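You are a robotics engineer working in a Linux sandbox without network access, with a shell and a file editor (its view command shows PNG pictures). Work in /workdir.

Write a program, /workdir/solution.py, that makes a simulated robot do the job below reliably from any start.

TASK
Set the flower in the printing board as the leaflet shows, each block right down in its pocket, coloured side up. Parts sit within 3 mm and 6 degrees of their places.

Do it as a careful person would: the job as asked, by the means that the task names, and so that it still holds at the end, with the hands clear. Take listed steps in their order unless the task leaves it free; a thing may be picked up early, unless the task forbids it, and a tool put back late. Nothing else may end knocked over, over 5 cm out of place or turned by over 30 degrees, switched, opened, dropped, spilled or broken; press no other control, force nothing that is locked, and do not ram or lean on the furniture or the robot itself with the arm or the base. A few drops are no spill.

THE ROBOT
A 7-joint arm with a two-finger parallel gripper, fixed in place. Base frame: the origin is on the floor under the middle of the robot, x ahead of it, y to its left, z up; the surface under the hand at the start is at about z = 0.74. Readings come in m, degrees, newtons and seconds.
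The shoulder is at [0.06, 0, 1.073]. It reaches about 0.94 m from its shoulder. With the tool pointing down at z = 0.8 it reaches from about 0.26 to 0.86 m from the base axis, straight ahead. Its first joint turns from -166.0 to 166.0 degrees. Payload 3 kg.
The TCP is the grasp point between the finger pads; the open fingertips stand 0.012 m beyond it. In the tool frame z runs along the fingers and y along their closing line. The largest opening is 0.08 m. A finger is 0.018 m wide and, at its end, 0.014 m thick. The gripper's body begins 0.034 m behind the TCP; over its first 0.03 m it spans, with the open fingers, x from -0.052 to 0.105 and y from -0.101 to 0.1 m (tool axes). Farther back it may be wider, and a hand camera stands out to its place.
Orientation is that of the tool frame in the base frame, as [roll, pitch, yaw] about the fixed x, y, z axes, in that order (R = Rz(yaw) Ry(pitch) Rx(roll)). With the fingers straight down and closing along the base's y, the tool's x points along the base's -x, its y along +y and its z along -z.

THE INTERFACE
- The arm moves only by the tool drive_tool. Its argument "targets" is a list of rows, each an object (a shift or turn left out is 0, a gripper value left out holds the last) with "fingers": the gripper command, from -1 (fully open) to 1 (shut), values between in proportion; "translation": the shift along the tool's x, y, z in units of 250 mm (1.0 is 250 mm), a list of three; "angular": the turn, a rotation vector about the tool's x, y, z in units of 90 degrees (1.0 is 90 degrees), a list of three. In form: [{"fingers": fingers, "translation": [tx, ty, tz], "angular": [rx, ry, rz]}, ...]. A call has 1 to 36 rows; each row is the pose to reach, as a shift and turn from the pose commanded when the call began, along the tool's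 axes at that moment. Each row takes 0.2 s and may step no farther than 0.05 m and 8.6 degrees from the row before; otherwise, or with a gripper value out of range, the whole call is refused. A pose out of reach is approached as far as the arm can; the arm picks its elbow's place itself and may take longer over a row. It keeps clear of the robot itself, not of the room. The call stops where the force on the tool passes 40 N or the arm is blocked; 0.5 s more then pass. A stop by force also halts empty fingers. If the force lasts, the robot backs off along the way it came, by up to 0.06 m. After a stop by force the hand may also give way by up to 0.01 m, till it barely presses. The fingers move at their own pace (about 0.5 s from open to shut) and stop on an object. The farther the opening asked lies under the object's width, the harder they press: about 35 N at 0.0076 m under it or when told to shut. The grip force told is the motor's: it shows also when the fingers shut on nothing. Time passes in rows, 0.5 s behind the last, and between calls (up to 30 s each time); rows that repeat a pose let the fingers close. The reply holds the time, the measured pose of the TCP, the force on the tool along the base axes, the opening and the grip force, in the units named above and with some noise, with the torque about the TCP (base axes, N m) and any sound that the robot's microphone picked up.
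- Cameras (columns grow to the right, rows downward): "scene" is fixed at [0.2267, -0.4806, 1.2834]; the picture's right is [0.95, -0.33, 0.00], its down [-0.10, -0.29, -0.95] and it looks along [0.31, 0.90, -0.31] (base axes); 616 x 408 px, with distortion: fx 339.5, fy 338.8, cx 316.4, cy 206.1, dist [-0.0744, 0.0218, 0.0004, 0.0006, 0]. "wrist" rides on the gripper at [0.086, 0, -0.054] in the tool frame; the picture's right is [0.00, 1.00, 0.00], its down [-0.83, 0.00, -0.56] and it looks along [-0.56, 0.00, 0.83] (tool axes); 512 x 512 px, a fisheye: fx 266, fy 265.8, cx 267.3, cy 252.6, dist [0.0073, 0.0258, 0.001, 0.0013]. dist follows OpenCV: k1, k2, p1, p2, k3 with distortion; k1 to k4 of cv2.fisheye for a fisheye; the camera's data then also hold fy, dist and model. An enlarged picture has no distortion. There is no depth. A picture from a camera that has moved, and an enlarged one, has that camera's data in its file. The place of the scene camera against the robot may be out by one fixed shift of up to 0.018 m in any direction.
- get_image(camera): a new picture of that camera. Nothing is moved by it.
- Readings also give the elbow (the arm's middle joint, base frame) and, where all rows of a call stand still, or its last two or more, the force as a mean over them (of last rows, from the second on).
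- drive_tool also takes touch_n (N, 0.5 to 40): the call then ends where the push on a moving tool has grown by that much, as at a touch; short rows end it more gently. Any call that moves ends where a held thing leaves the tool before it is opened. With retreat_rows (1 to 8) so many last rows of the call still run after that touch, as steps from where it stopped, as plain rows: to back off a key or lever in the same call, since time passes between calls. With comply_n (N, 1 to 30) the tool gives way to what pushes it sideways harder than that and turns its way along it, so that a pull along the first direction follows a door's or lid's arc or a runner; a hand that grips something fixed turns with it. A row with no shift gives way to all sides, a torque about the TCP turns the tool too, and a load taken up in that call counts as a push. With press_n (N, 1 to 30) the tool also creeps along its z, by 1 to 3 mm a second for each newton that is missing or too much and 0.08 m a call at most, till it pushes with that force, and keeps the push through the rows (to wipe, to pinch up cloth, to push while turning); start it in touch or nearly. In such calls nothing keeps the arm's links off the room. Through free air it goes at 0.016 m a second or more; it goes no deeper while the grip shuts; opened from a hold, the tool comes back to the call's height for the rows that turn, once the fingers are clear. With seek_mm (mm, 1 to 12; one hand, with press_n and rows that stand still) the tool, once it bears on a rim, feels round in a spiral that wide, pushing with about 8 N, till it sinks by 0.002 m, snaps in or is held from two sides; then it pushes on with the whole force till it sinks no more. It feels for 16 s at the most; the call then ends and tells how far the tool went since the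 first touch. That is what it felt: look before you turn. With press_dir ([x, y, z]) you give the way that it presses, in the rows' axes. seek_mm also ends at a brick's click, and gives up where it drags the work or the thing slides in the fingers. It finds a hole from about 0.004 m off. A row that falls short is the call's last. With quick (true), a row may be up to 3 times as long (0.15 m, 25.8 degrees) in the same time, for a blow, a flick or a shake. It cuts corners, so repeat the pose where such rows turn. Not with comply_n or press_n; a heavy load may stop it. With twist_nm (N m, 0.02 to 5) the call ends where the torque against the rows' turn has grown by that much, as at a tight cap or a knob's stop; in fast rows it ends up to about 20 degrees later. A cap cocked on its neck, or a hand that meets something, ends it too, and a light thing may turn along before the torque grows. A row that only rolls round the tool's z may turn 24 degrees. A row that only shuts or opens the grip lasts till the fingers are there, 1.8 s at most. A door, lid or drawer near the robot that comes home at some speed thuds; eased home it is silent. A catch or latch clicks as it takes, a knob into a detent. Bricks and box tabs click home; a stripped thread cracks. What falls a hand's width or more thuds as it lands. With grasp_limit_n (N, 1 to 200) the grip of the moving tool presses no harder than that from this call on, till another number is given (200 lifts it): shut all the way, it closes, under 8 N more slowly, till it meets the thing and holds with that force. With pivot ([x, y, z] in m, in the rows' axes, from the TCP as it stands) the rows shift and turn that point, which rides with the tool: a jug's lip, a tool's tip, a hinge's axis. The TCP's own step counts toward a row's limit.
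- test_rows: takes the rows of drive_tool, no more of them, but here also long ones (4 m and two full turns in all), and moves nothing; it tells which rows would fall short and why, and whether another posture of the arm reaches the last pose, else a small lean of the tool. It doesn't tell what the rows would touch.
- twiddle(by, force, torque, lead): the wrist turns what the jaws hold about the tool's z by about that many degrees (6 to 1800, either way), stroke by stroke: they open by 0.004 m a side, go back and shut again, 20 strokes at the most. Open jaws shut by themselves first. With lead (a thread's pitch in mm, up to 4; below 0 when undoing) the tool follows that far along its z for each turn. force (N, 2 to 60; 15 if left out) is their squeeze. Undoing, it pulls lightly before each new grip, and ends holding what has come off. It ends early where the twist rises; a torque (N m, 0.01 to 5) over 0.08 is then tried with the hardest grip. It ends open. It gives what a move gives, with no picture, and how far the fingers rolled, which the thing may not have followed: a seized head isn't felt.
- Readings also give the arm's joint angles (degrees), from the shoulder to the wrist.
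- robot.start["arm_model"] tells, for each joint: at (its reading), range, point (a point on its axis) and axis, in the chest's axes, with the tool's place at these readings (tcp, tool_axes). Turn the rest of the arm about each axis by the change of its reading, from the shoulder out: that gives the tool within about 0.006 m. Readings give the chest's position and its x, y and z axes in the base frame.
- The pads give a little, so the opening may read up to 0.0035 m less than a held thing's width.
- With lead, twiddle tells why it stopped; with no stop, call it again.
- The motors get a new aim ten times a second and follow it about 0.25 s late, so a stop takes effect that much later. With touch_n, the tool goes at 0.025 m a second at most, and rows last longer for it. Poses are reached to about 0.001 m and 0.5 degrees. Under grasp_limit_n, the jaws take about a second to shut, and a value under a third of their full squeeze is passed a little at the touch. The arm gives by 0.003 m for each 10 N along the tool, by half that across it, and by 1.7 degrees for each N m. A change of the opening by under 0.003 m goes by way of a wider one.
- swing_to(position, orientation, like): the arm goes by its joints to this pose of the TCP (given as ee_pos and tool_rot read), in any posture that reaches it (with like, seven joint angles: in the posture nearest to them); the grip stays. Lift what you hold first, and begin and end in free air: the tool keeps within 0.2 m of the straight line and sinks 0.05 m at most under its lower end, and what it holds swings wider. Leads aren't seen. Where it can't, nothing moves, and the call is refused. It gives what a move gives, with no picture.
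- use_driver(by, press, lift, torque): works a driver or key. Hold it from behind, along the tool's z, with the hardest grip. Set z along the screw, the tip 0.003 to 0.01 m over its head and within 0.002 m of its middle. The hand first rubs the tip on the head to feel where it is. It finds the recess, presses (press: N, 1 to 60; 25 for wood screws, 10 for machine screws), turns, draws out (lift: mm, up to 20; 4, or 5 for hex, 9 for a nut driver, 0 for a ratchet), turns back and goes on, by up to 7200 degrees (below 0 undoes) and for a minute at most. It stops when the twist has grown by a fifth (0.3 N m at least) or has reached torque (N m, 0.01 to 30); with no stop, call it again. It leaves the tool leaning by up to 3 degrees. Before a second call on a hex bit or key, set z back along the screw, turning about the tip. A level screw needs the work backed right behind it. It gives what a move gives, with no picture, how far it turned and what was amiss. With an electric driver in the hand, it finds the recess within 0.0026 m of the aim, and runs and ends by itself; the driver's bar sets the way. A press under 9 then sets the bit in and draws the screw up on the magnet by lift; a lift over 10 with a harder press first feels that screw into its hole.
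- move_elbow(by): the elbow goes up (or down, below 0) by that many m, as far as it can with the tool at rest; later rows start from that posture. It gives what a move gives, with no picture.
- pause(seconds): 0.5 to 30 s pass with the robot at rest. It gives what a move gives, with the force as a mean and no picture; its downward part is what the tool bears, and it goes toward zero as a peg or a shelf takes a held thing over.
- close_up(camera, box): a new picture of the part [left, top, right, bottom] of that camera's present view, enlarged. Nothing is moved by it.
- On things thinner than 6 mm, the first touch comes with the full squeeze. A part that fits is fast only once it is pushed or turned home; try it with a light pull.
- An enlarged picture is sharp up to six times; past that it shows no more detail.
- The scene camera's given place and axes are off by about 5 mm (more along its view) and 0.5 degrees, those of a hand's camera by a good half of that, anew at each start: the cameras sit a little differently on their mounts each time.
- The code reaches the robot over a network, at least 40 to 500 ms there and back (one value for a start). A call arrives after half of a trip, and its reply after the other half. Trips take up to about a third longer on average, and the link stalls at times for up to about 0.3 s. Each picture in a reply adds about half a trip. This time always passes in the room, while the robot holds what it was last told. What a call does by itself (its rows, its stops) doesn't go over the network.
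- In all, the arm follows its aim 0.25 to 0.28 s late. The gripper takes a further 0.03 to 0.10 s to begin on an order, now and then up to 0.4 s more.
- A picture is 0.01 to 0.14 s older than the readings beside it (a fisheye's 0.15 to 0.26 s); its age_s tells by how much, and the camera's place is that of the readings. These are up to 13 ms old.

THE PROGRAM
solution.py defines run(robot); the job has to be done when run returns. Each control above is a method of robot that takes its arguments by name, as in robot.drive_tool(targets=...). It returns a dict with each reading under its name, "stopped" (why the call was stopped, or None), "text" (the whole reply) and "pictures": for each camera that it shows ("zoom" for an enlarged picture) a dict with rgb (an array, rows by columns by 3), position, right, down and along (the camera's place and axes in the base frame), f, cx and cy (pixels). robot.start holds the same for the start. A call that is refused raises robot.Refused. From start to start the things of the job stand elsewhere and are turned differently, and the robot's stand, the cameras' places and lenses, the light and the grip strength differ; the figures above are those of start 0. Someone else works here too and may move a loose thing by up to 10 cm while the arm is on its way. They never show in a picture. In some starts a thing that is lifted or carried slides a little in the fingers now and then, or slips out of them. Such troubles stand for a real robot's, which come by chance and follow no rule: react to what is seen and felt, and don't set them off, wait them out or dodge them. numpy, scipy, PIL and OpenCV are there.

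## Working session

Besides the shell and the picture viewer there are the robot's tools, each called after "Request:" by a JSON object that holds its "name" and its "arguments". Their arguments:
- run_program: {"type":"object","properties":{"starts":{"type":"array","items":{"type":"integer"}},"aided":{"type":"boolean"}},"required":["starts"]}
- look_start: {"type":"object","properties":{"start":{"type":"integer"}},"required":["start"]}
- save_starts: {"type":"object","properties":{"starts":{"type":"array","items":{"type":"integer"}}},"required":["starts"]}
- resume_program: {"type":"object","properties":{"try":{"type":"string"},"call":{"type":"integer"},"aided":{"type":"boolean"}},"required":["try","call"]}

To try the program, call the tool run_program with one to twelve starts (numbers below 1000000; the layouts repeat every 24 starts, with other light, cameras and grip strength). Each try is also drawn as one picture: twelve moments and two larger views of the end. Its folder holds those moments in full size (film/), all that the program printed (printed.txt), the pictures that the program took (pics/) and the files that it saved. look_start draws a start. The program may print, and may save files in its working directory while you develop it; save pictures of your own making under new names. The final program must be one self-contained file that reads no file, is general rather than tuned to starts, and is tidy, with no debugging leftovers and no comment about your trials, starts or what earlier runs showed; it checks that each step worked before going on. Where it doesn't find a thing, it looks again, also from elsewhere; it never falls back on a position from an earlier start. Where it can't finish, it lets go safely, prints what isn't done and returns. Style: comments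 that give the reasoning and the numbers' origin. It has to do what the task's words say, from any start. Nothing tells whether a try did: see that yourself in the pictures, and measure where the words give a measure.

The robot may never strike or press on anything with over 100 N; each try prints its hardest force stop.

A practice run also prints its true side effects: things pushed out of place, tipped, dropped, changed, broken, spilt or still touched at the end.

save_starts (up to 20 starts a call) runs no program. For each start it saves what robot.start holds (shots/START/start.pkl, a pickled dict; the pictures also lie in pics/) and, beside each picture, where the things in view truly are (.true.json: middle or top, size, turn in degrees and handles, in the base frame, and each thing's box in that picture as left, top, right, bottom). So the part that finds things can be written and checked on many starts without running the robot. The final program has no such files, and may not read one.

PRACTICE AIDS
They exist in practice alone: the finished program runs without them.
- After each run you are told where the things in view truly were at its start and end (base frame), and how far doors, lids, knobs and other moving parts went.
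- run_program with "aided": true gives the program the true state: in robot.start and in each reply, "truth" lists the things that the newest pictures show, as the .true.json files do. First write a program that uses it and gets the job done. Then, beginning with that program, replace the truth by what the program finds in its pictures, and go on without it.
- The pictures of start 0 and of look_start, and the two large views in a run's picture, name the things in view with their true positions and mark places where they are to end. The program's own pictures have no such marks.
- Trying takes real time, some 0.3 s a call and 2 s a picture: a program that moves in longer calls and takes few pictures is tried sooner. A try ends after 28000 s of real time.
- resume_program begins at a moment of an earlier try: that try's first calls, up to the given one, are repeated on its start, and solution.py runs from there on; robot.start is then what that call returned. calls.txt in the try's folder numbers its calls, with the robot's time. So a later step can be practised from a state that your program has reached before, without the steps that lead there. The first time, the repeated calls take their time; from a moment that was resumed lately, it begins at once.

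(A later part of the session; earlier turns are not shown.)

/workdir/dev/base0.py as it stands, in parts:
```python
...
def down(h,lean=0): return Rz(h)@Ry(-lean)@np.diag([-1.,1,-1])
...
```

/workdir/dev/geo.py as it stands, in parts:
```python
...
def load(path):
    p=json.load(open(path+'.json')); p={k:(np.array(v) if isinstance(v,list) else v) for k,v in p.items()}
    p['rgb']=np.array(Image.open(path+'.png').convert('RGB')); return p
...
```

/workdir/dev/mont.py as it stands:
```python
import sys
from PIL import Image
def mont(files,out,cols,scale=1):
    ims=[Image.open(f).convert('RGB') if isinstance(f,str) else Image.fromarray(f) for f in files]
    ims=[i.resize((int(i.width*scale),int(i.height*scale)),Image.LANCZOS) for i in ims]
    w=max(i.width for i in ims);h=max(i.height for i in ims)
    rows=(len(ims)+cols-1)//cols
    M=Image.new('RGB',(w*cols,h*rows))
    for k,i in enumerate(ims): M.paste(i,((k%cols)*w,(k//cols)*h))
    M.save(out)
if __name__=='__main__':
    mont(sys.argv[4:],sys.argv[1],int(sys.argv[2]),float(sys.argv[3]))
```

View /workdir/dev/m1.png

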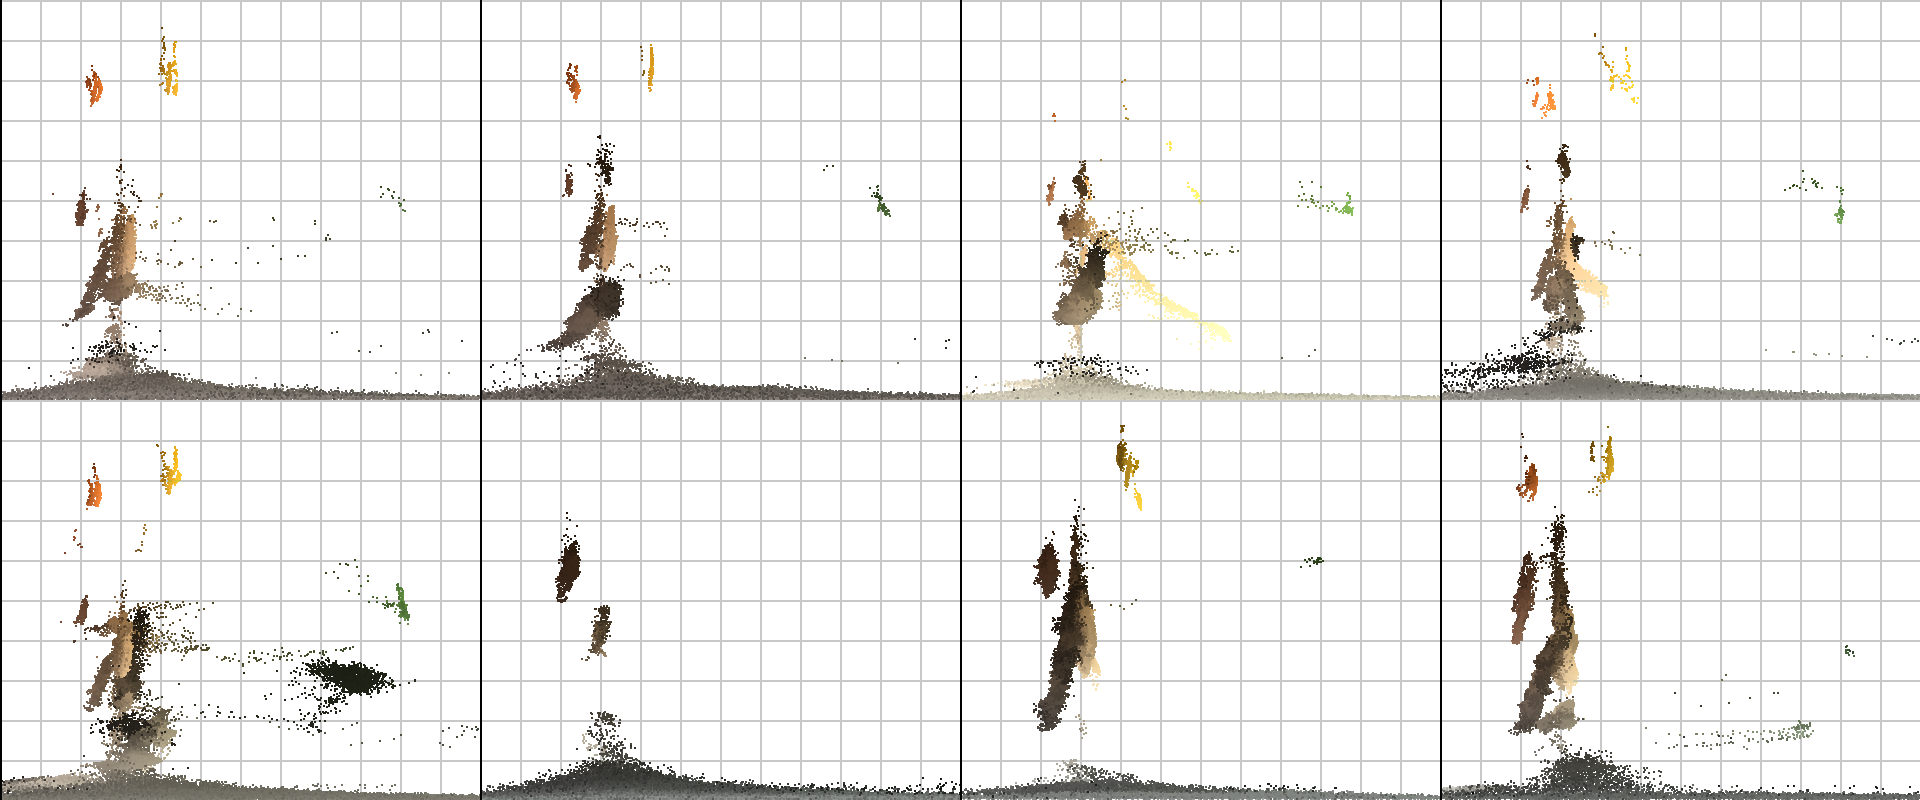

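```bash
mkdir -p /workdir/src; cd /workdir/src; cat > 10_head.py <<'E'
"""Set the ten blocks of the printing flower into their pockets, as the leaflet shows.

The pockets leave only 0.7 mm of play a side, and the hand camera sits a few mm off its given
place.  So the camera is first calibrated on the board, which is screwed down.  Then each block
is measured where it lies, again in the fingers over its pocket, felt down to the pocket's floor
and checked by sight.  Lengths are in m, angles in degrees, and a pose is a 4 x 4 matrix.
"""
import itertools
from collections import namedtuple

import cv2
import numpy as np
from numpy.linalg import inv, norm
from scipy.interpolate import CubicSpline
from scipy.ndimage import gaussian_filter1d
from scipy.optimize import least_squares
from scipy.spatial.transform import Rotation

MM = 0.001


class GiveUp(Exception):
    """The job can't be carried on."""


# ---------------------------------------------------------------------------------- geometry

def shift(x=0.0, y=0.0, z=0.0):
    pose = np.eye(4)
    pose[:3, 3] = x, y, z
    return pose


def turn(x=0.0, y=0.0, z=0.0):
    """The turn by this rotation vector."""
    pose = np.eye(4)
    pose[:3, :3] = cv2.Rodrigues(np.radians([x, y, z]))[0]
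    return pose


def rotation_vector(pose):
    return Rotation.from_matrix(pose[:3, :3]).as_rotvec(degrees=True)


def carried(pose, points):
    """Points of a pose's own frame in its parent's; also for a stack of poses."""
    offset = pose[:3, 3] if pose.ndim == 2 else pose[:, None, :3, 3]
    return np.asarray(points) @ np.swapaxes(pose[..., :3, :3], -1, -2) + offset


def at_height(points, z):
    points = np.asarray(points, float)
    return np.concatenate([points, np.full(points.shape[:-1] + (1,), z)], -1)


def unit(vectors):
    return vectors / (norm(vectors, axis=-1, keepdims=True) + 1e-12)


def lattice(*axes):
    return np.array(list(itertools.product(*axes)), float)


def yaw_of(pose):
    return np.degrees(np.arctan2(pose[..., 1, 0], pose[..., 0, 0]))


def tilt_of(pose):
    return np.degrees(np.arccos(np.clip(pose[..., 2, 2], -1, 1)))


def apart(a, b):
    return norm(a[:3, 3] - b[:3, 3])


def level(pose, z):
    """The same place and yaw, upright at this height."""
    return shift(*pose[:2, 3], z) @ turn(z=yaw_of(pose))


def between(a, b, part):
    """The pose so far along the straight way from a to b."""
    pose = a @ turn(*(part * rotation_vector(inv(a) @ b)))
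    pose[:3, 3] += part * (b[:3, 3] - a[:3, 3])
    return pose


E
cat > 20_kit.py <<'E'
# ----------------------------------------------------------------------------------- the kit
# Its sizes are measured in calibrated close-ups, its heights by touch.

TABLE_Z = 0.74               # as given; only for the first search, then the board tells it
BOARD_THICKNESS = 20 * MM
POCKET_DEPTH = 8 * MM
PLAY = 0.7 * MM              # between a block and its pocket's wall
BLOCK_HEIGHT = 23 * MM
# A block is a wooden foot under a coloured cap with a small bevel.  The cap's three edges, as
# (inset from the foot's outline, z):
CAP_EDGES = ((1.1 * MM, 0.0), (0.3 * MM, -1.0 * MM), (0.3 * MM, -9.0 * MM))


class Shape:
    """A block's outline.  Its frame: the middle of the top face, x to the tip, z up."""

    def __init__(self, half_rim, fitting_turns):
        """half_rim: points (mm) on one side of the pocket's rim, from the tip to the other end."""
        half = np.array(half_rim, float) * MM
        loop = np.vstack([half, half[-2:0:-1] * (1, -1), half[:1]])
        run = np.r_[0, np.cumsum(norm(np.diff(loop, axis=0), axis=1))]
        curve = CubicSpline(run, loop, bc_type="periodic")
        along = np.linspace(0, run[-1], 120, endpoint=False)
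        self.tangents = at_height(unit(curve(along, 1)), 0)
        self.normals = np.cross(self.tangents, (0, 0, 1))
        self.rim = at_height(curve(along), 0)
        self.cap = [self.ring(*edge) for edge in CAP_EDGES]
        self.foot = [self.ring(0, CAP_EDGES[-1][1]), self.ring(0, -BLOCK_HEIGHT)]
        self.hull = np.vstack([self.ring(0, 0), self.foot[1]])[::3]
        self.fitting_turns = fitting_turns

    def ring(self, inset, z):
        return self.rim - (PLAY + inset) * self.normals + (0, 0, z)


def slot(length, width):
    """Half the rim of a slot with round ends; a circle if it is as long as wide."""
    angles = np.linspace(0, np.pi / 2, 9)[:-1]
    straight = (length - width) / 2
    end = np.c_[straight + width / 2 * np.cos(angles), width / 2 * np.sin(angles)]
    side = [(x, width / 2) for x in np.linspace(straight, -straight, int(straight) + 1)]
    return np.vstack([end, side, end[::-1] * (-1, 1)])


DISC = Shape(slot(39.3, 39.3), range(0, 360, 30))
BAR = Shape(slot(95.2, 15.6), (0, 180))
PETAL = Shape([(27.64, 0), (27.36, 1.13), (26.74, 2.07), (25.15, 3.53), (21.32, 5.86),
               (15.21, 8.69), (7.87, 11.45), (0.31, 13.54), (-7.47, 14.6), (-14.17, 14.17),
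               (-19.52, 12.51), (-23.97, 9.17), (-26.82, 4.42), (-27.59, 0)], (0,))
LEAF = Shape([(34.74, 0), (34.1, 1.31), (33.09, 2.14), (31.24, 3.11), (26.25, 5.29),
              (18.65, 8.22), (9.65, 11.3), (0.5, 13.89), (-8.88, 15.41), (-17.02, 15.51),
              (-23.66, 14.11), (-29.49, 10.71), (-33.42, 5.3), (-34.56, 0)], (0,))

Kind = namedtuple("Kind", "name shape colour count")
CENTRE = Kind("flower centre", DISC, "brown", 1)
YELLOW = Kind("yellow petal", PETAL, "yellow", 3)
ORANGE = Kind("orange petal", PETAL, "orange", 3)
STALK = Kind("stalk", BAR, "green", 1)
LEAVES = Kind("leaf", LEAF, "green", 2)
KINDS = (CENTRE, YELLOW, ORANGE, STALK, LEAVES)          # in the order of the leaflet's steps

# The board's frame: on its top face in the middle of the flower, x away from the stalk.
BOARD_CORNERS = at_height([(-0.185, -0.1), (0.085, -0.1), (0.085, 0.1), (-0.185, 0.1)], 0)
BOARD_MIDDLE = BOARD_CORNERS.mean(0)
PETAL_ANGLES = range(30, 360, 60)
RIMS = ([(DISC, shift())]
        + [(PETAL, turn(z=angle) @ shift(55 * MM) @ turn(z=180)) for angle in PETAL_ANGLES]
        + [(BAR, shift(-126 * MM))]
        + [(LEAF, shift(-134 * MM, side * 52 * MM) @ turn(z=side * 60)) for side in (1, -1)])

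# The leaflet's frame: on the table under the middle of its lower edge, x to its back.  On the
# card, places are (to the right, up) from there.
LEAFLET_SIZE = (0.425, 0.305)
LEAFLET_LEAN = 31
LEAFLET_DRAWINGS = MM * np.array([                       # the corners of its eight brown boards
    [(-174, 248), (-107, 233), (-132, 160), (-195, 177)],
    [(-102, 241), (-2, 218), (-2, 141), (-102, 141)],
    [(29, 232), (97, 219), (72, 145), (4, 159)], [(131, 234), (198, 220), (173, 146), (106, 160)],
    [(-193, 108), (-104, 108), (-106, 8), (-203, 26)], [(-74, 102), (-6, 89), (-31, 15), (-98, 29)],
    [(28, 114), (96, 100), (71, 27), (3, 41)], [(112, 116), (190, 116), (190, 12), (112, 12)]])
DRAWN_FLOWER = MM * np.array((151, 83))                  # in the drawing "from above"
DRAWN_PETAL_RADIUS = 24 * MM


def on_card(places):
    """Places on the card as points of the leaflet's frame."""
    lean = np.radians(LEAFLET_LEAN)
    return np.asarray(places) @ [(0, -1, 0), (np.sin(lean), 0, np.cos(lean))] + (0, 0, 3 * MM)


E
cat > 30_view.py <<'E'
# ---------------------------------------------------------------------------------- pictures

def colour_cast(rgb):
    """The camera's tint, from all that is nearly grey: mostly the table."""
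    pixels = rgb[::4, ::4].reshape(-1, 3).astype(float)
    high, low = pixels.max(1), pixels.min(1)
    grey = pixels[(high > 50) & (high < 250) & (low > 0.75 * high)]
    return np.median(grey / grey.mean(1, keepdims=True), 0) if len(grey) else np.ones(3)


def hue_and_saturation(rgb):
    """The 12 grey levels that are added keep dark shadows from looking strongly coloured."""
    hue = cv2.cvtColor(np.float32(rgb), cv2.COLOR_RGB2HSV)[..., 0]
    return hue, np.ptp(rgb, axis=-1) / (rgb.max(-1) + 12)


class View:
    """A picture with its camera's lens and pose (x right, y down, z ahead)."""

    def __init__(self, picture, mount=np.eye(4), cast=None):
        cast = colour_cast(picture["rgb"]) if cast is None else cast
        self.rgb = np.float32(picture["rgb"] / cast)
        self.size = np.array(self.rgb.shape[1::-1])
        axes = np.transpose([picture["right"], picture["down"], picture["along"]])
        self.given = shift(*picture["position"])
        self.given[:3, :3] = Rotation.from_matrix(axes).as_matrix()
        self.mount = mount
        self.focal = np.array([picture["f"], picture.get("fy", picture["f"])])
        self.middle = np.array([picture["cx"], picture["cy"]])
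        self.model, self.dist = picture.get("model"), picture.get("dist")

    @property
    def pose(self):
        return self.given @ self.mount

    @property
    def eye(self):
        return self.pose[:3, 3]

    def pixels(self, points):
        """Where points appear, by OpenCV's lens models."""
        local = carried(inv(self.pose), points)
        flat, ahead = local[..., :2], local[..., 2:]
        if self.model == "fisheye":
            angle = np.arctan2(norm(flat, axis=-1, keepdims=True), ahead)
            flat = unit(flat) * angle * np.polyval([*self.dist[3::-1], 1], angle ** 2)
        else:
            flat = flat / np.maximum(ahead, 1e-3)
            if self.dist is not None:
                k1, k2, p1, p2, k3 = self.dist
                r2 = (flat ** 2).sum(-1, keepdims=True)
                flat = (flat * (np.polyval([k3, k2, k1, 1], r2) + 2 * flat @ [[p2], [p1]])
                        + r2 * (p2, p1))
        return np.clip(flat * self.focal + self.middle, -9999, 9999)

    def rays(self, pixels):
        """The directions in which pixels look."""
        flat = (np.reshape(pixels, (-1, 1, 2)) - self.middle) / self.focal
        if self.dist is not None:
            lens = cv2.fisheye if self.model == "fisheye" else cv2
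            flat = lens.undistortPoints(flat, np.eye(3), np.array(self.dist, float))
        return unit(at_height(flat[:, 0], 1)) @ self.pose[:3, :3].T

    def on_level(self, pixels, z):
        rays = self.rays(pixels)
        return self.eye + rays * (z - self.eye[2]) / np.minimum(rays[:, 2:], -1e-3)

    def shows(self, points, border=3):
        pixels = self.pixels(points)
        inside = ((pixels > border) & (pixels < self.size - 1 - border)).all(-1)
        if self.model == "fisheye":                      # its corners are black
            inside &= norm(pixels - self.middle, axis=-1) < 0.57 * self.size[0] - border
        return inside

    def sample(self, points, image=None):
        """The picture's colours, or another image's values, at a 2-D array of points."""
        pixels = np.float32(self.pixels(points))
        return cv2.remap(self.rgb if image is None else image, pixels, None, cv2.INTER_LINEAR)

    def paint(self, points):
        """The mask of a convex body."""
        mask = np.zeros(self.rgb.shape[:2], np.uint8)
        hull = cv2.convexHull(np.int32(np.round(16 * self.pixels(points))))
        return cv2.fillConvexPoly(mask, hull, 1, shift=4).astype(bool)

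    def colour_masks(self):
        """Bare wood has a hue of 28 to 34 and a saturation under 0.55.  The paints' are: brown
        20, 0.45; orange 23, 0.75; yellow 42, 0.8 (58, 0.5 if overexposed); green 100, 0.45."""
        hue, saturation = hue_and_saturation(cv2.GaussianBlur(self.rgb, (0, 0), 0.8))
        return {"brown": (hue < 25) & (saturation > 0.33) & (saturation < 0.6),
                "orange": (hue < 34) & (saturation >= 0.6),
                "yellow": (hue >= 34) & (hue < 65)
                & (saturation > np.interp(hue, (36, 46), (0.6, 0.42))),
                "green": (hue >= 65) & (hue < 135) & (saturation > 0.27)}


def find_edges(view, points, tangents, outward, reach, weigh):
    """Search the picture across a model's outline, up to `reach` either way.

    weigh(inner colours, outer colours) tells how much a step looks like the edge sought.  Gives
    which points found one, and the normals of the planes through the camera and these edges.
    """
    sight = points - view.eye
    across = unit(np.cross(tangents, sight))
    across *= np.sign((across * outward).sum(1, keepdims=True))
    per_metre = norm(view.pixels(points + MM * across) - view.pixels(points), axis=1) / MM
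    step = 0.5 / max(np.median(per_metre), 100)          # half a pixel
    side = 5                                             # steps from an edge to clean colour
    count = int(max(reach / step, 4)) + side
    offsets = step * np.arange(-count, count + 1)
    lines = points[:, None] + across[:, None] * offsets[:, None]
    colours = view.sample(lines)
    slope = norm(gaussian_filter1d(colours, 1.5, axis=1, order=1), axis=2)[:, side:-side]
    smooth = gaussian_filter1d(colours, 1.5, axis=1)
    score = slope * weigh(smooth[:, :-2 * side], smooth[:, 2 * side:])
    rows, last = np.arange(len(points)), slope.shape[1] - 2
    best = np.clip(score.argmax(1), 1, last)
    found = (score[rows, best] > 0.5) & view.shows(lines[:, [0, -1]]).all(1)
    for _ in range(2):                                   # on to the slope's own peak
        best = np.clip(best - 1 + np.argmax([slope[rows, best + k] for k in (-1, 0, 1)], 0), 1, last)
    before, peak, after = (slope[rows, best + k] for k in (-1, 0, 1))
    fraction = np.clip((before - after) / (2 * np.minimum(before - 2 * peak + after, -1e-6)), -1, 1)
    edges = sight + across * (offsets[best + side] + step * fraction)[:, None]
    return found, unit(np.cross(tangents, edges))[found]


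E
cat > 40_board.py <<'E'
# ---------------------------------------------------------------------- the board and leaflet

def search_board(view):
    """Match the board's pattern on the picture as seen from above: (correlation, pose)."""
    cell, half = 3 * MM, 58                              # 58 cells span half its diagonal

    def detail(image):                                   # so that the pockets count most
        return cv2.GaussianBlur(image, (0, 0), 1.2) - cv2.GaussianBlur(image, (0, 0), 6)

    xs, ys = np.arange(-0.3, 1.1, cell), np.arange(-1.1, 1.1, cell)      # all within reach
    plan = view.sample(at_height(np.dstack(np.meshgrid(xs, ys)), TABLE_Z + BOARD_THICKNESS))
    warmth = detail(np.maximum(plan[..., 0] - plan[..., 2], 0))
    warmth[::2] += 0.5                                   # a blank area has no defined correlation

    def match(yaw):
        pattern = np.zeros((2 * half + 1, 2 * half + 1), np.float32)
        outlines = [(BOARD_CORNERS, 1)] + [(carried(pose, shape.rim), 0) for shape, pose in RIMS]
        for outline, value in outlines:
            cells = carried(turn(z=yaw), outline - BOARD_MIDDLE)[:, :2] / cell + half
            cv2.fillPoly(pattern, [np.int32(np.round(cells))], value)
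        scores = cv2.matchTemplate(warmth, detail(pattern), cv2.TM_CCOEFF_NORMED)
        _, score, _, (column, row) = cv2.minMaxLoc(scores)
        middle = shift(xs[column + half], ys[row + half], TABLE_Z + BOARD_THICKNESS)
        return score, yaw, middle @ turn(z=yaw) @ shift(*-BOARD_MIDDLE)

    _, rough, _ = max(match(yaw) for yaw in range(0, 360, 6))
    score, _, pose = max(match(yaw) for yaw in range(rough - 4, rough + 5))
    return score, pose


def calibrate(views, board):
    """Fit the board's pose and the hand camera's mounting error to the pockets' rims.

    Views from several headings tell a shifted camera from a shifted board; leaning ones do the
    same for the height.  Gives the board, the mount and the share of the rims that agree.
    """
    rims = np.vstack([carried(pose, shape.rim) for shape, pose in RIMS])
    tangents = np.vstack([shape.tangents @ pose[:3, :3].T for shape, pose in RIMS])

    def darker_inside(inner, outer):
        return np.clip(4 * (outer.sum(2) / (inner.sum(2) + 10) - 1), 0, 1)

    def poses(x):                                        # x is in mm and degrees
        return board @ shift(*MM * x[:3]) @ turn(z=x[3]), shift(*MM * x[4:7]) @ turn(*x[7:])

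    def misses(x):
        moved, mount = poses(x)
        return np.concatenate([(carried(inv(view.given @ mount) @ moved, points) * planes).sum(1)
                               for view, points, planes in seen]) / MM

    x = np.zeros(10)
    spread = np.array([30, 30, 5, 10, 3, 3, 3, 0.3, 0.3, 0.3])           # the errors to expect
    for reach in (8 * MM, 4 * MM, 2 * MM, 1 * MM):
        moved, mount = poses(x)
        along = tangents @ moved[:3, :3].T
        seen = []
        for view in views:
            view.mount = mount
            found, planes = find_edges(view, carried(moved, rims), along,
                                       np.cross(along, (0, 0, 1)), reach, darker_inside)
            seen.append((view, rims[found], planes @ view.pose[:3, :3]))
        x = least_squares(lambda x: np.r_[misses(x), 0.2 * x / spread], x, loss="soft_l1",
                          f_scale=0.1 * reach / MM).x
    return (*poses(x), (abs(misses(x)) < 0.4).sum() / (len(rims) * len(views)))


def search_leaflet(view, board):
    """Match the leaflet's brown drawings on white, behind the board: (correlation, pose)."""
    places = lattice(np.arange(-0.205, 0.21, 0.01), np.arange(0.005, 0.27, 0.01))
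    outlines = np.float32(LEAFLET_DRAWINGS)
    depth = [max(cv2.pointPolygonTest(o, tuple(p), True) for o in outlines) for p in places]
    pattern = np.clip(depth, -4 * MM, 4 * MM)
    pattern = unit(pattern - pattern.mean())
    warmth = np.clip((view.rgb[..., 0] - view.rgb[..., 2]) / (view.rgb[..., 0] + 12), 0, 0.25)
    points = on_card(places)

    def pose(x, y, yaw):
        return board @ shift(x, y, -BOARD_THICKNESS) @ turn(z=yaw)

    best, steps, span = np.array([0.2, 0.0, 0.0]), np.array([0.016, 0.02, 4.0]), range(-7, 8)
    for blur in (4, 2, 1, 1, 1):                         # from coarse to fine
        tries = best + steps * lattice(span, span, span)
        seen = view.sample(carried(np.array([pose(*t) for t in tries]), points),
                           cv2.GaussianBlur(warmth, (0, 0), blur))
        scores = unit(seen - seen.mean(1, keepdims=True)) @ pattern
        best, steps, span = tries[scores.argmax()], steps / 2, range(-3, 4)
    return scores.max(), pose(*best)


def read_petals(view, leaflet):
    """The six petals' kinds in the drawing "from above", or None if it isn't clear."""
    masks = view.colour_masks()
    angles = np.radians(PETAL_ANGLES)
    petals = DRAWN_FLOWER + DRAWN_PETAL_RADIUS * np.c_[-np.sin(angles), np.cos(angles)]
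    patches = carried(leaflet, on_card(petals[:, None] + MM * lattice(range(-6, 7), range(-6, 7))))
    yellow, orange = (view.sample(patches, np.float32(masks[colour])).mean(1)
                      for colour in ("yellow", "orange"))
    if abs(yellow - orange).min() < 0.1 or (yellow > orange).sum() != YELLOW.count:
        return None
    return [YELLOW if more else ORANGE for more in yellow > orange]


E
cat > 50_blocks.py <<'E'
# -------------------------------------------------------------------------------- the blocks

class Block:
    def __init__(self, kind, pose):
        self.kind, self.pose = kind, pose

    @property
    def points(self):
        return carried(self.pose, self.kind.shape.hull)


def cap_mask(view, shape, pose):
    """Where a block's colour should show; seen from below, its foot hides a part."""
    mask = view.paint(carried(pose, np.vstack(shape.cap)))
    if carried(inv(pose), view.eye)[2] < CAP_EDGES[-1][1]:
        mask &= ~view.paint(carried(pose, np.vstack(shape.foot)))
    return mask


def cap_border(shape, eye):
    """The border of the colour as seen from eye, in the block's frame: points, tangents and
    outward directions.  An edge is on it where just one of its coloured faces is in sight."""
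    up = np.array([0.0, 0.0, 1.0])
    faces = (up, shape.normals + 0.8 * up, shape.normals)                # top, bevel, wall
    visible = [((eye - ring) * face).sum(1) > 0 for ring, face in zip(shape.cap, faces)]
    chosen = np.concatenate([visible[0] != visible[1], visible[1] != visible[2], visible[2]])
    lower = np.sign(eye[2] - CAP_EDGES[-1][1]) * shape.normals - up
    return (np.vstack(shape.cap)[chosen], np.vstack([shape.tangents] * 3)[chosen],
            np.vstack([faces[1], faces[1], lower])[chosen])


LYING, FREE = [0, 1, 5], [0, 1, 2, 3, 4, 5]              # which of a pose's six numbers may change


def fit_block(views, kind, pose, free, reaches=(4, 2, 1, 0.6)):
    """Draw a block's model onto the border of its colour, searching less far (mm) each round.
    Gives the pose and the share of the border that then lies on an edge."""
    def tint(colours):
        return (colours + 4) / (colours + 4).sum(-1, keepdims=True)

    def leaving(own):
        def weigh(inner, outer):
            off_inner, off_outer = (norm(tint(c) - own, axis=2) for c in (inner, outer))
            return np.clip((off_outer - off_inner) / 0.06, 0, 1) / (1 + (off_inner / 0.05) ** 4)
        return weigh

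    tints = []
    for view in views:
        paint = cap_mask(view, kind.shape, pose) & view.colour_masks()[kind.colour]
        if paint.sum() < 20:
            return pose, 0.0
        tints.append(np.median(tint(view.rgb[paint]), 0))
    if kind.shape is DISC:                               # its turn doesn't show
        free = [axis for axis in free if axis != 5]
    for reach in reaches:
        slopes, misses, total = [], [], 0
        for view, own in zip(views, tints):
            eye, axes = carried(inv(pose), view.eye), pose[:3, :3]
            points, tangents, outward = cap_border(kind.shape, eye)
            if len(points) < 10:
                continue
            found, planes = find_edges(view, carried(pose, points), tangents @ axes.T,
                                       outward @ axes.T, reach * MM, leaving(own))
            planes, total = planes @ axes, total + len(points)
            slopes.append(np.c_[planes, np.radians(np.cross(points[found], planes)) / MM][:, free])
            misses.append(((points[found] - eye) * planes).sum(1) / MM)
        if sum(map(len, misses)) < 20:
            return pose, 0.0
        slopes, misses, change = np.vstack(slopes), np.concatenate(misses), np.zeros(6)
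        for scale in reach * np.array([1, 0.5, 0.25, 0.15, 0.15]):       # outliers count ever less
            weighted = slopes.T / (1 + ((misses + slopes @ change[free]) / scale) ** 2)
            change[free] = -np.linalg.solve(weighted @ slopes + 0.01 * reach ** 2 * np.eye(len(free)),
                                            weighted @ misses)
        pose = pose @ shift(*MM * change[:3]) @ turn(*change[3:])
    return pose, (abs(misses + slopes @ change[free]) < 0.6 * reaches[-1]).sum() / total


def patches(view, mask, z):
    """The mask's patches that are as large as a block's cap or a good part of it (their area is
    3 to 25 square cm): (patch, its middle if it is at height z)."""
    mask = cv2.morphologyEx(np.uint8(mask), cv2.MORPH_CLOSE, np.ones((3, 3)))
    mask = cv2.morphologyEx(mask, cv2.MORPH_OPEN, np.ones((3, 3)))
    for contour in cv2.findContours(mask, cv2.RETR_EXTERNAL, cv2.CHAIN_APPROX_NONE)[0]:
        patch = cv2.drawContours(np.zeros_like(mask), [contour], 0, 1, -1).astype(bool)
        moments = cv2.moments(np.float32(view.on_level(contour, z)[:, :2] / MM))
        if patch.sum() > 40 and 300 < moments["m00"] < 6000 and mask[patch].mean() > 0.6:
            yield patch, at_height(MM * np.array([moments["m10"], moments["m01"]]) / moments["m00"], z)


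def upright_block(view, colour, patch, middle):
    """The upright block that explains a patch of colour with its top at middle, or None."""
    def overlap(kind, pose):
        mask = cap_mask(view, kind.shape, pose)
        return (mask & patch).sum() / (mask | patch).sum()

    # The patch holds the cap's near wall too, so its middle lies half way down the cap.
    sight = middle - view.eye
    place = shift(*(middle + sight * CAP_EDGES[-1][1] / 2 / sight[2])[:2], middle[2])
    tries = [(kind, place @ turn(z=yaw)) for kind in KINDS if kind.colour == colour
             for yaw in range(0, 360 // len(kind.shape.fitting_turns), 12)]
    kind, rough = max(tries, key=lambda t: overlap(*t))
    if overlap(kind, rough) < 0.45:
        return None
    pose, agreed = max((fit_block([view], kind, rough @ turn(z=yaw), LYING, (5, 3, 2, 1.2))
                        for yaw in (0, 180)), key=lambda fit: fit[1])
    return Block(kind, pose) if agreed > 0.7 and overlap(kind, pose) > 0.6 else None


E
cd ../dev; cat > vis.py <<'E'
import glob,sys,pickle,json,time
for f in sorted(glob.glob('/workdir/src/[1-8]*.py')): exec(compile(open(f).read(),f,'exec'))
from geo import load
from mont import mont
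np.set_printoptions(precision=2,suppress=True,linewidth=200)
E
python3 - <<'E'
from vis import *
for i in range(12):
    s=pickle.load(open(f'/workdir/shots/{i}/start.pkl','rb')); o=[]
    for c in('scene','wrist'):
        t=time.time(); v=View(s['pictures'][c]); sc,b=search_board(v); o+=[c,round(sc,2),b[:2,3]*1000,round(yaw_of(b))]
        if c=='scene':
            ls,l=search_leaflet(v,b); l=inv(b)@l; o+=['leaflet',round(ls,2),l[:2,3]*1000,round(yaw_of(l))]
    print(i,*o,round(time.time()-t,1))
P='../runs/003_start5/pics/'
v=View(load(P+'002_wrist')); sc,b=search_board(v); print(sc,b[:3,3])
cast=colour_cast(load(P+'002_wrist')['rgb'])
for names in (['017_zoom','019_zoom','023_zoom','029_zoom','034_zoom','042_zoom','004_zoom'],['002_wrist','015_wrist','021_wrist','027_wrist','032_wrist','040_wrist']):
    t=time.time(); B,M,q=calibrate([View(load(P+n),cast=cast) for n in names],b); print(B[:3,3]*1000,yaw_of(B),M[:3,3]*1000,rotation_vector(M),q,time.time()-t)
    if 'zoom' in names[0]: pickle.dump((B,M,cast),open('cal5.pkl','wb'))
B,M,cast=pickle.load(open('cal5.pkl','rb'))
v.mount=M; t=time.time(); ls,l=search_leaflet(v,B); print(ls,l[:3,3]*1000,yaw_of(l),time.time()-t,[k.name for k in read_petals(View(load(P+'003_zoom'),M,cast),l)])
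log=pickle.load(open('../runs/004_start5/log.pkl','rb'))
K={'centre':(CENTRE,0,0),'yellow':(YELLOW,.009,0),'orange':(ORANGE,.009,0),'leaf':(LEAVES,-.014,180)}
for tag,r,m in log:
    for k,(kind,off,y) in K.items():
        if tag.startswith(k) and ('grip' in tag or 'held' in tag):
            v=View(list(r['pictures'].values())[0],M,cast); T=shift(*m['ee_pos']); T[:3,:3]=Rotation.from_euler('xyz',m['tool_rot'],degrees=True).as_matrix()
            g=T@shift(off)@turn(x=180)@turn(z=y)
            p,q=fit_block([v],kind,g,FREE); d=inv(g)@p; print(tag,d[:3,3]*1000,rotation_vector(d),round(q,2),round(p[2,3],4))
E
```

```text
0 scene 0.46 [565.73 561.97] 46 leaflet 0.94 [136.  -5.] -4 wrist 0.54 [545.36 543.36] 45 0.3
1 scene 0.82 [ 727.99 -136.13] 1 leaflet 0.93 [202.   121.25] -1 wrist 0.72 [ 722. -155.] 0 0.3
2 scene 0.65 [730.99 -97.13] 1 leaflet 0.94 [177.   22.5] 5 wrist 0.71 [725. -98.] 0 0.3
3 scene 0.64 [586.73 510.97] 46 leaflet 0.94 [159.    56.25] 9 wrist 0.64 [581.36 510.36] 45 0.3
4 scene 0.58 [620.97 470.73] 44 leaflet 0.93 [189.   32.5] -2 wrist 0.33 [ 601.45 -511.39] -36 0.3
5 scene 0.46 [778.99 -50.87] -1 leaflet 0.95 [156.   -18.75] 6 wrist 0.51 [773. -53.] 0 0.3
6 scene 0.54 [734. -98.] 0 leaflet 0.95 [180.  55.] -7 wrist 0.55 [ 728. -101.] 0 0.3
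7 scene 0.48 [727.99  66.13] -1 leaflet 0.93 [171.    78.75] 9 wrist 0.6 [722.  49.] 0 0.3
8 scene 0.67 [482.97 617.73] 44 leaflet 0.87 [159.   92.5] 11 wrist 0.84 [476.36 612.36] 45 0.3
9 scene 0.54 [ 730.99 -100.13] 1 leaflet 0.93 [142. -90.] -7 wrist 0.48 [ 725. -101.] 0 0.3
10 scene 0.37 [ 478.73 -565.97] -46 leaflet 0.93 [151.  70.] -7 wrist 0.58 [ 470.36 -550.36] -45 0.3
11 scene 0.65 [ 514.73 -526.97] -46 leaflet 0.92 [185.   -2.5] 5 wrist 0.78 [ 515.97 -513.73] -44 0.3
0.6202072501182556 [ 0.77 -0.05  0.76]
[774.7  -50.55 760.15] -0.1352296720141569 [-0.21 -1.48  4.87] [-0.17  0.09 -0.09] 0.5728571428571428 0.3408825397491455
[774.77 -50.3  759.52] -0.06389753112340209 [-0.48 -0.62  5.22] [-0.06  0.29 -0.16] 0.72875 0.29154157638549805
0.9035603449520507 [928.64 -75.92 740.15] 5.114770327985843 0.7000019550323486 ['yellow petal', 'orange petal', 'yellow petal', 'orange petal', 'yellow petal', 'orange petal']
centregrip [-0.12  0.48  0.16] [ 0.1  -0.24  0.  ] 0.89 0.7635
centregripz [-0.13  0.27  0.3 ] [ 0.18  0.04 -0.  ] 0.95 0.7636
centreheld [0.42 0.04 0.74] [ 0.4  -0.59 -0.  ] 0.72 0.7878
centreheldz [ 0.18 -0.12  0.69] [0.54 0.03 0.  ] 0.75 0.7878
yellowgrip [1.08 0.45 0.59] [-1.86  0.15 -0.59] 0.82 0.7637
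yellowgripz [ 1.88 -0.05  1.47] [-0.41 -0.64 -0.33] 0.86 0.7646
yellowheld [ 1.12 -0.31  0.01] [1.59 0.3  0.02] 0.67 0.7871
yellowheldz [ 1.71 -0.08  0.8 ] [-0.34 -0.65 -0.47] 0.92 0.7879
orangegrip [ 0.41 -0.43 -0.58] [ 1.27  1.14 -0.99] 0.77 0.7627
orangegripz [1.71 0.11 0.8 ] [-2.03 -0.28 -1.63] 0.9 0.7641
orangeheld [-5.84 -0.92 -1.8 ] [-1.96 -3.06 -7.15] 0.78 0.7849
orangeheldz [ 1.98 -0.36  0.94] [ 0.31 -0.39 -1.08] 0.94 0.7877
leafgrip [-1.35 -0.87  0.38] [ 0.51  0.42 -0.88] 0.88 0.7636
leafgripz [-1.48 -0.58  0.62] [-0.17  0.28 -0.92] 0.92 0.7638
leafheld [-1.27 -0.26  0.53] [-0.39  0.2  -1.09] 0.91 0.7882
leafheldz [-1.23 -0.12  0.73] [-0.15  0.09 -0.94] 0.94 0.7883
```

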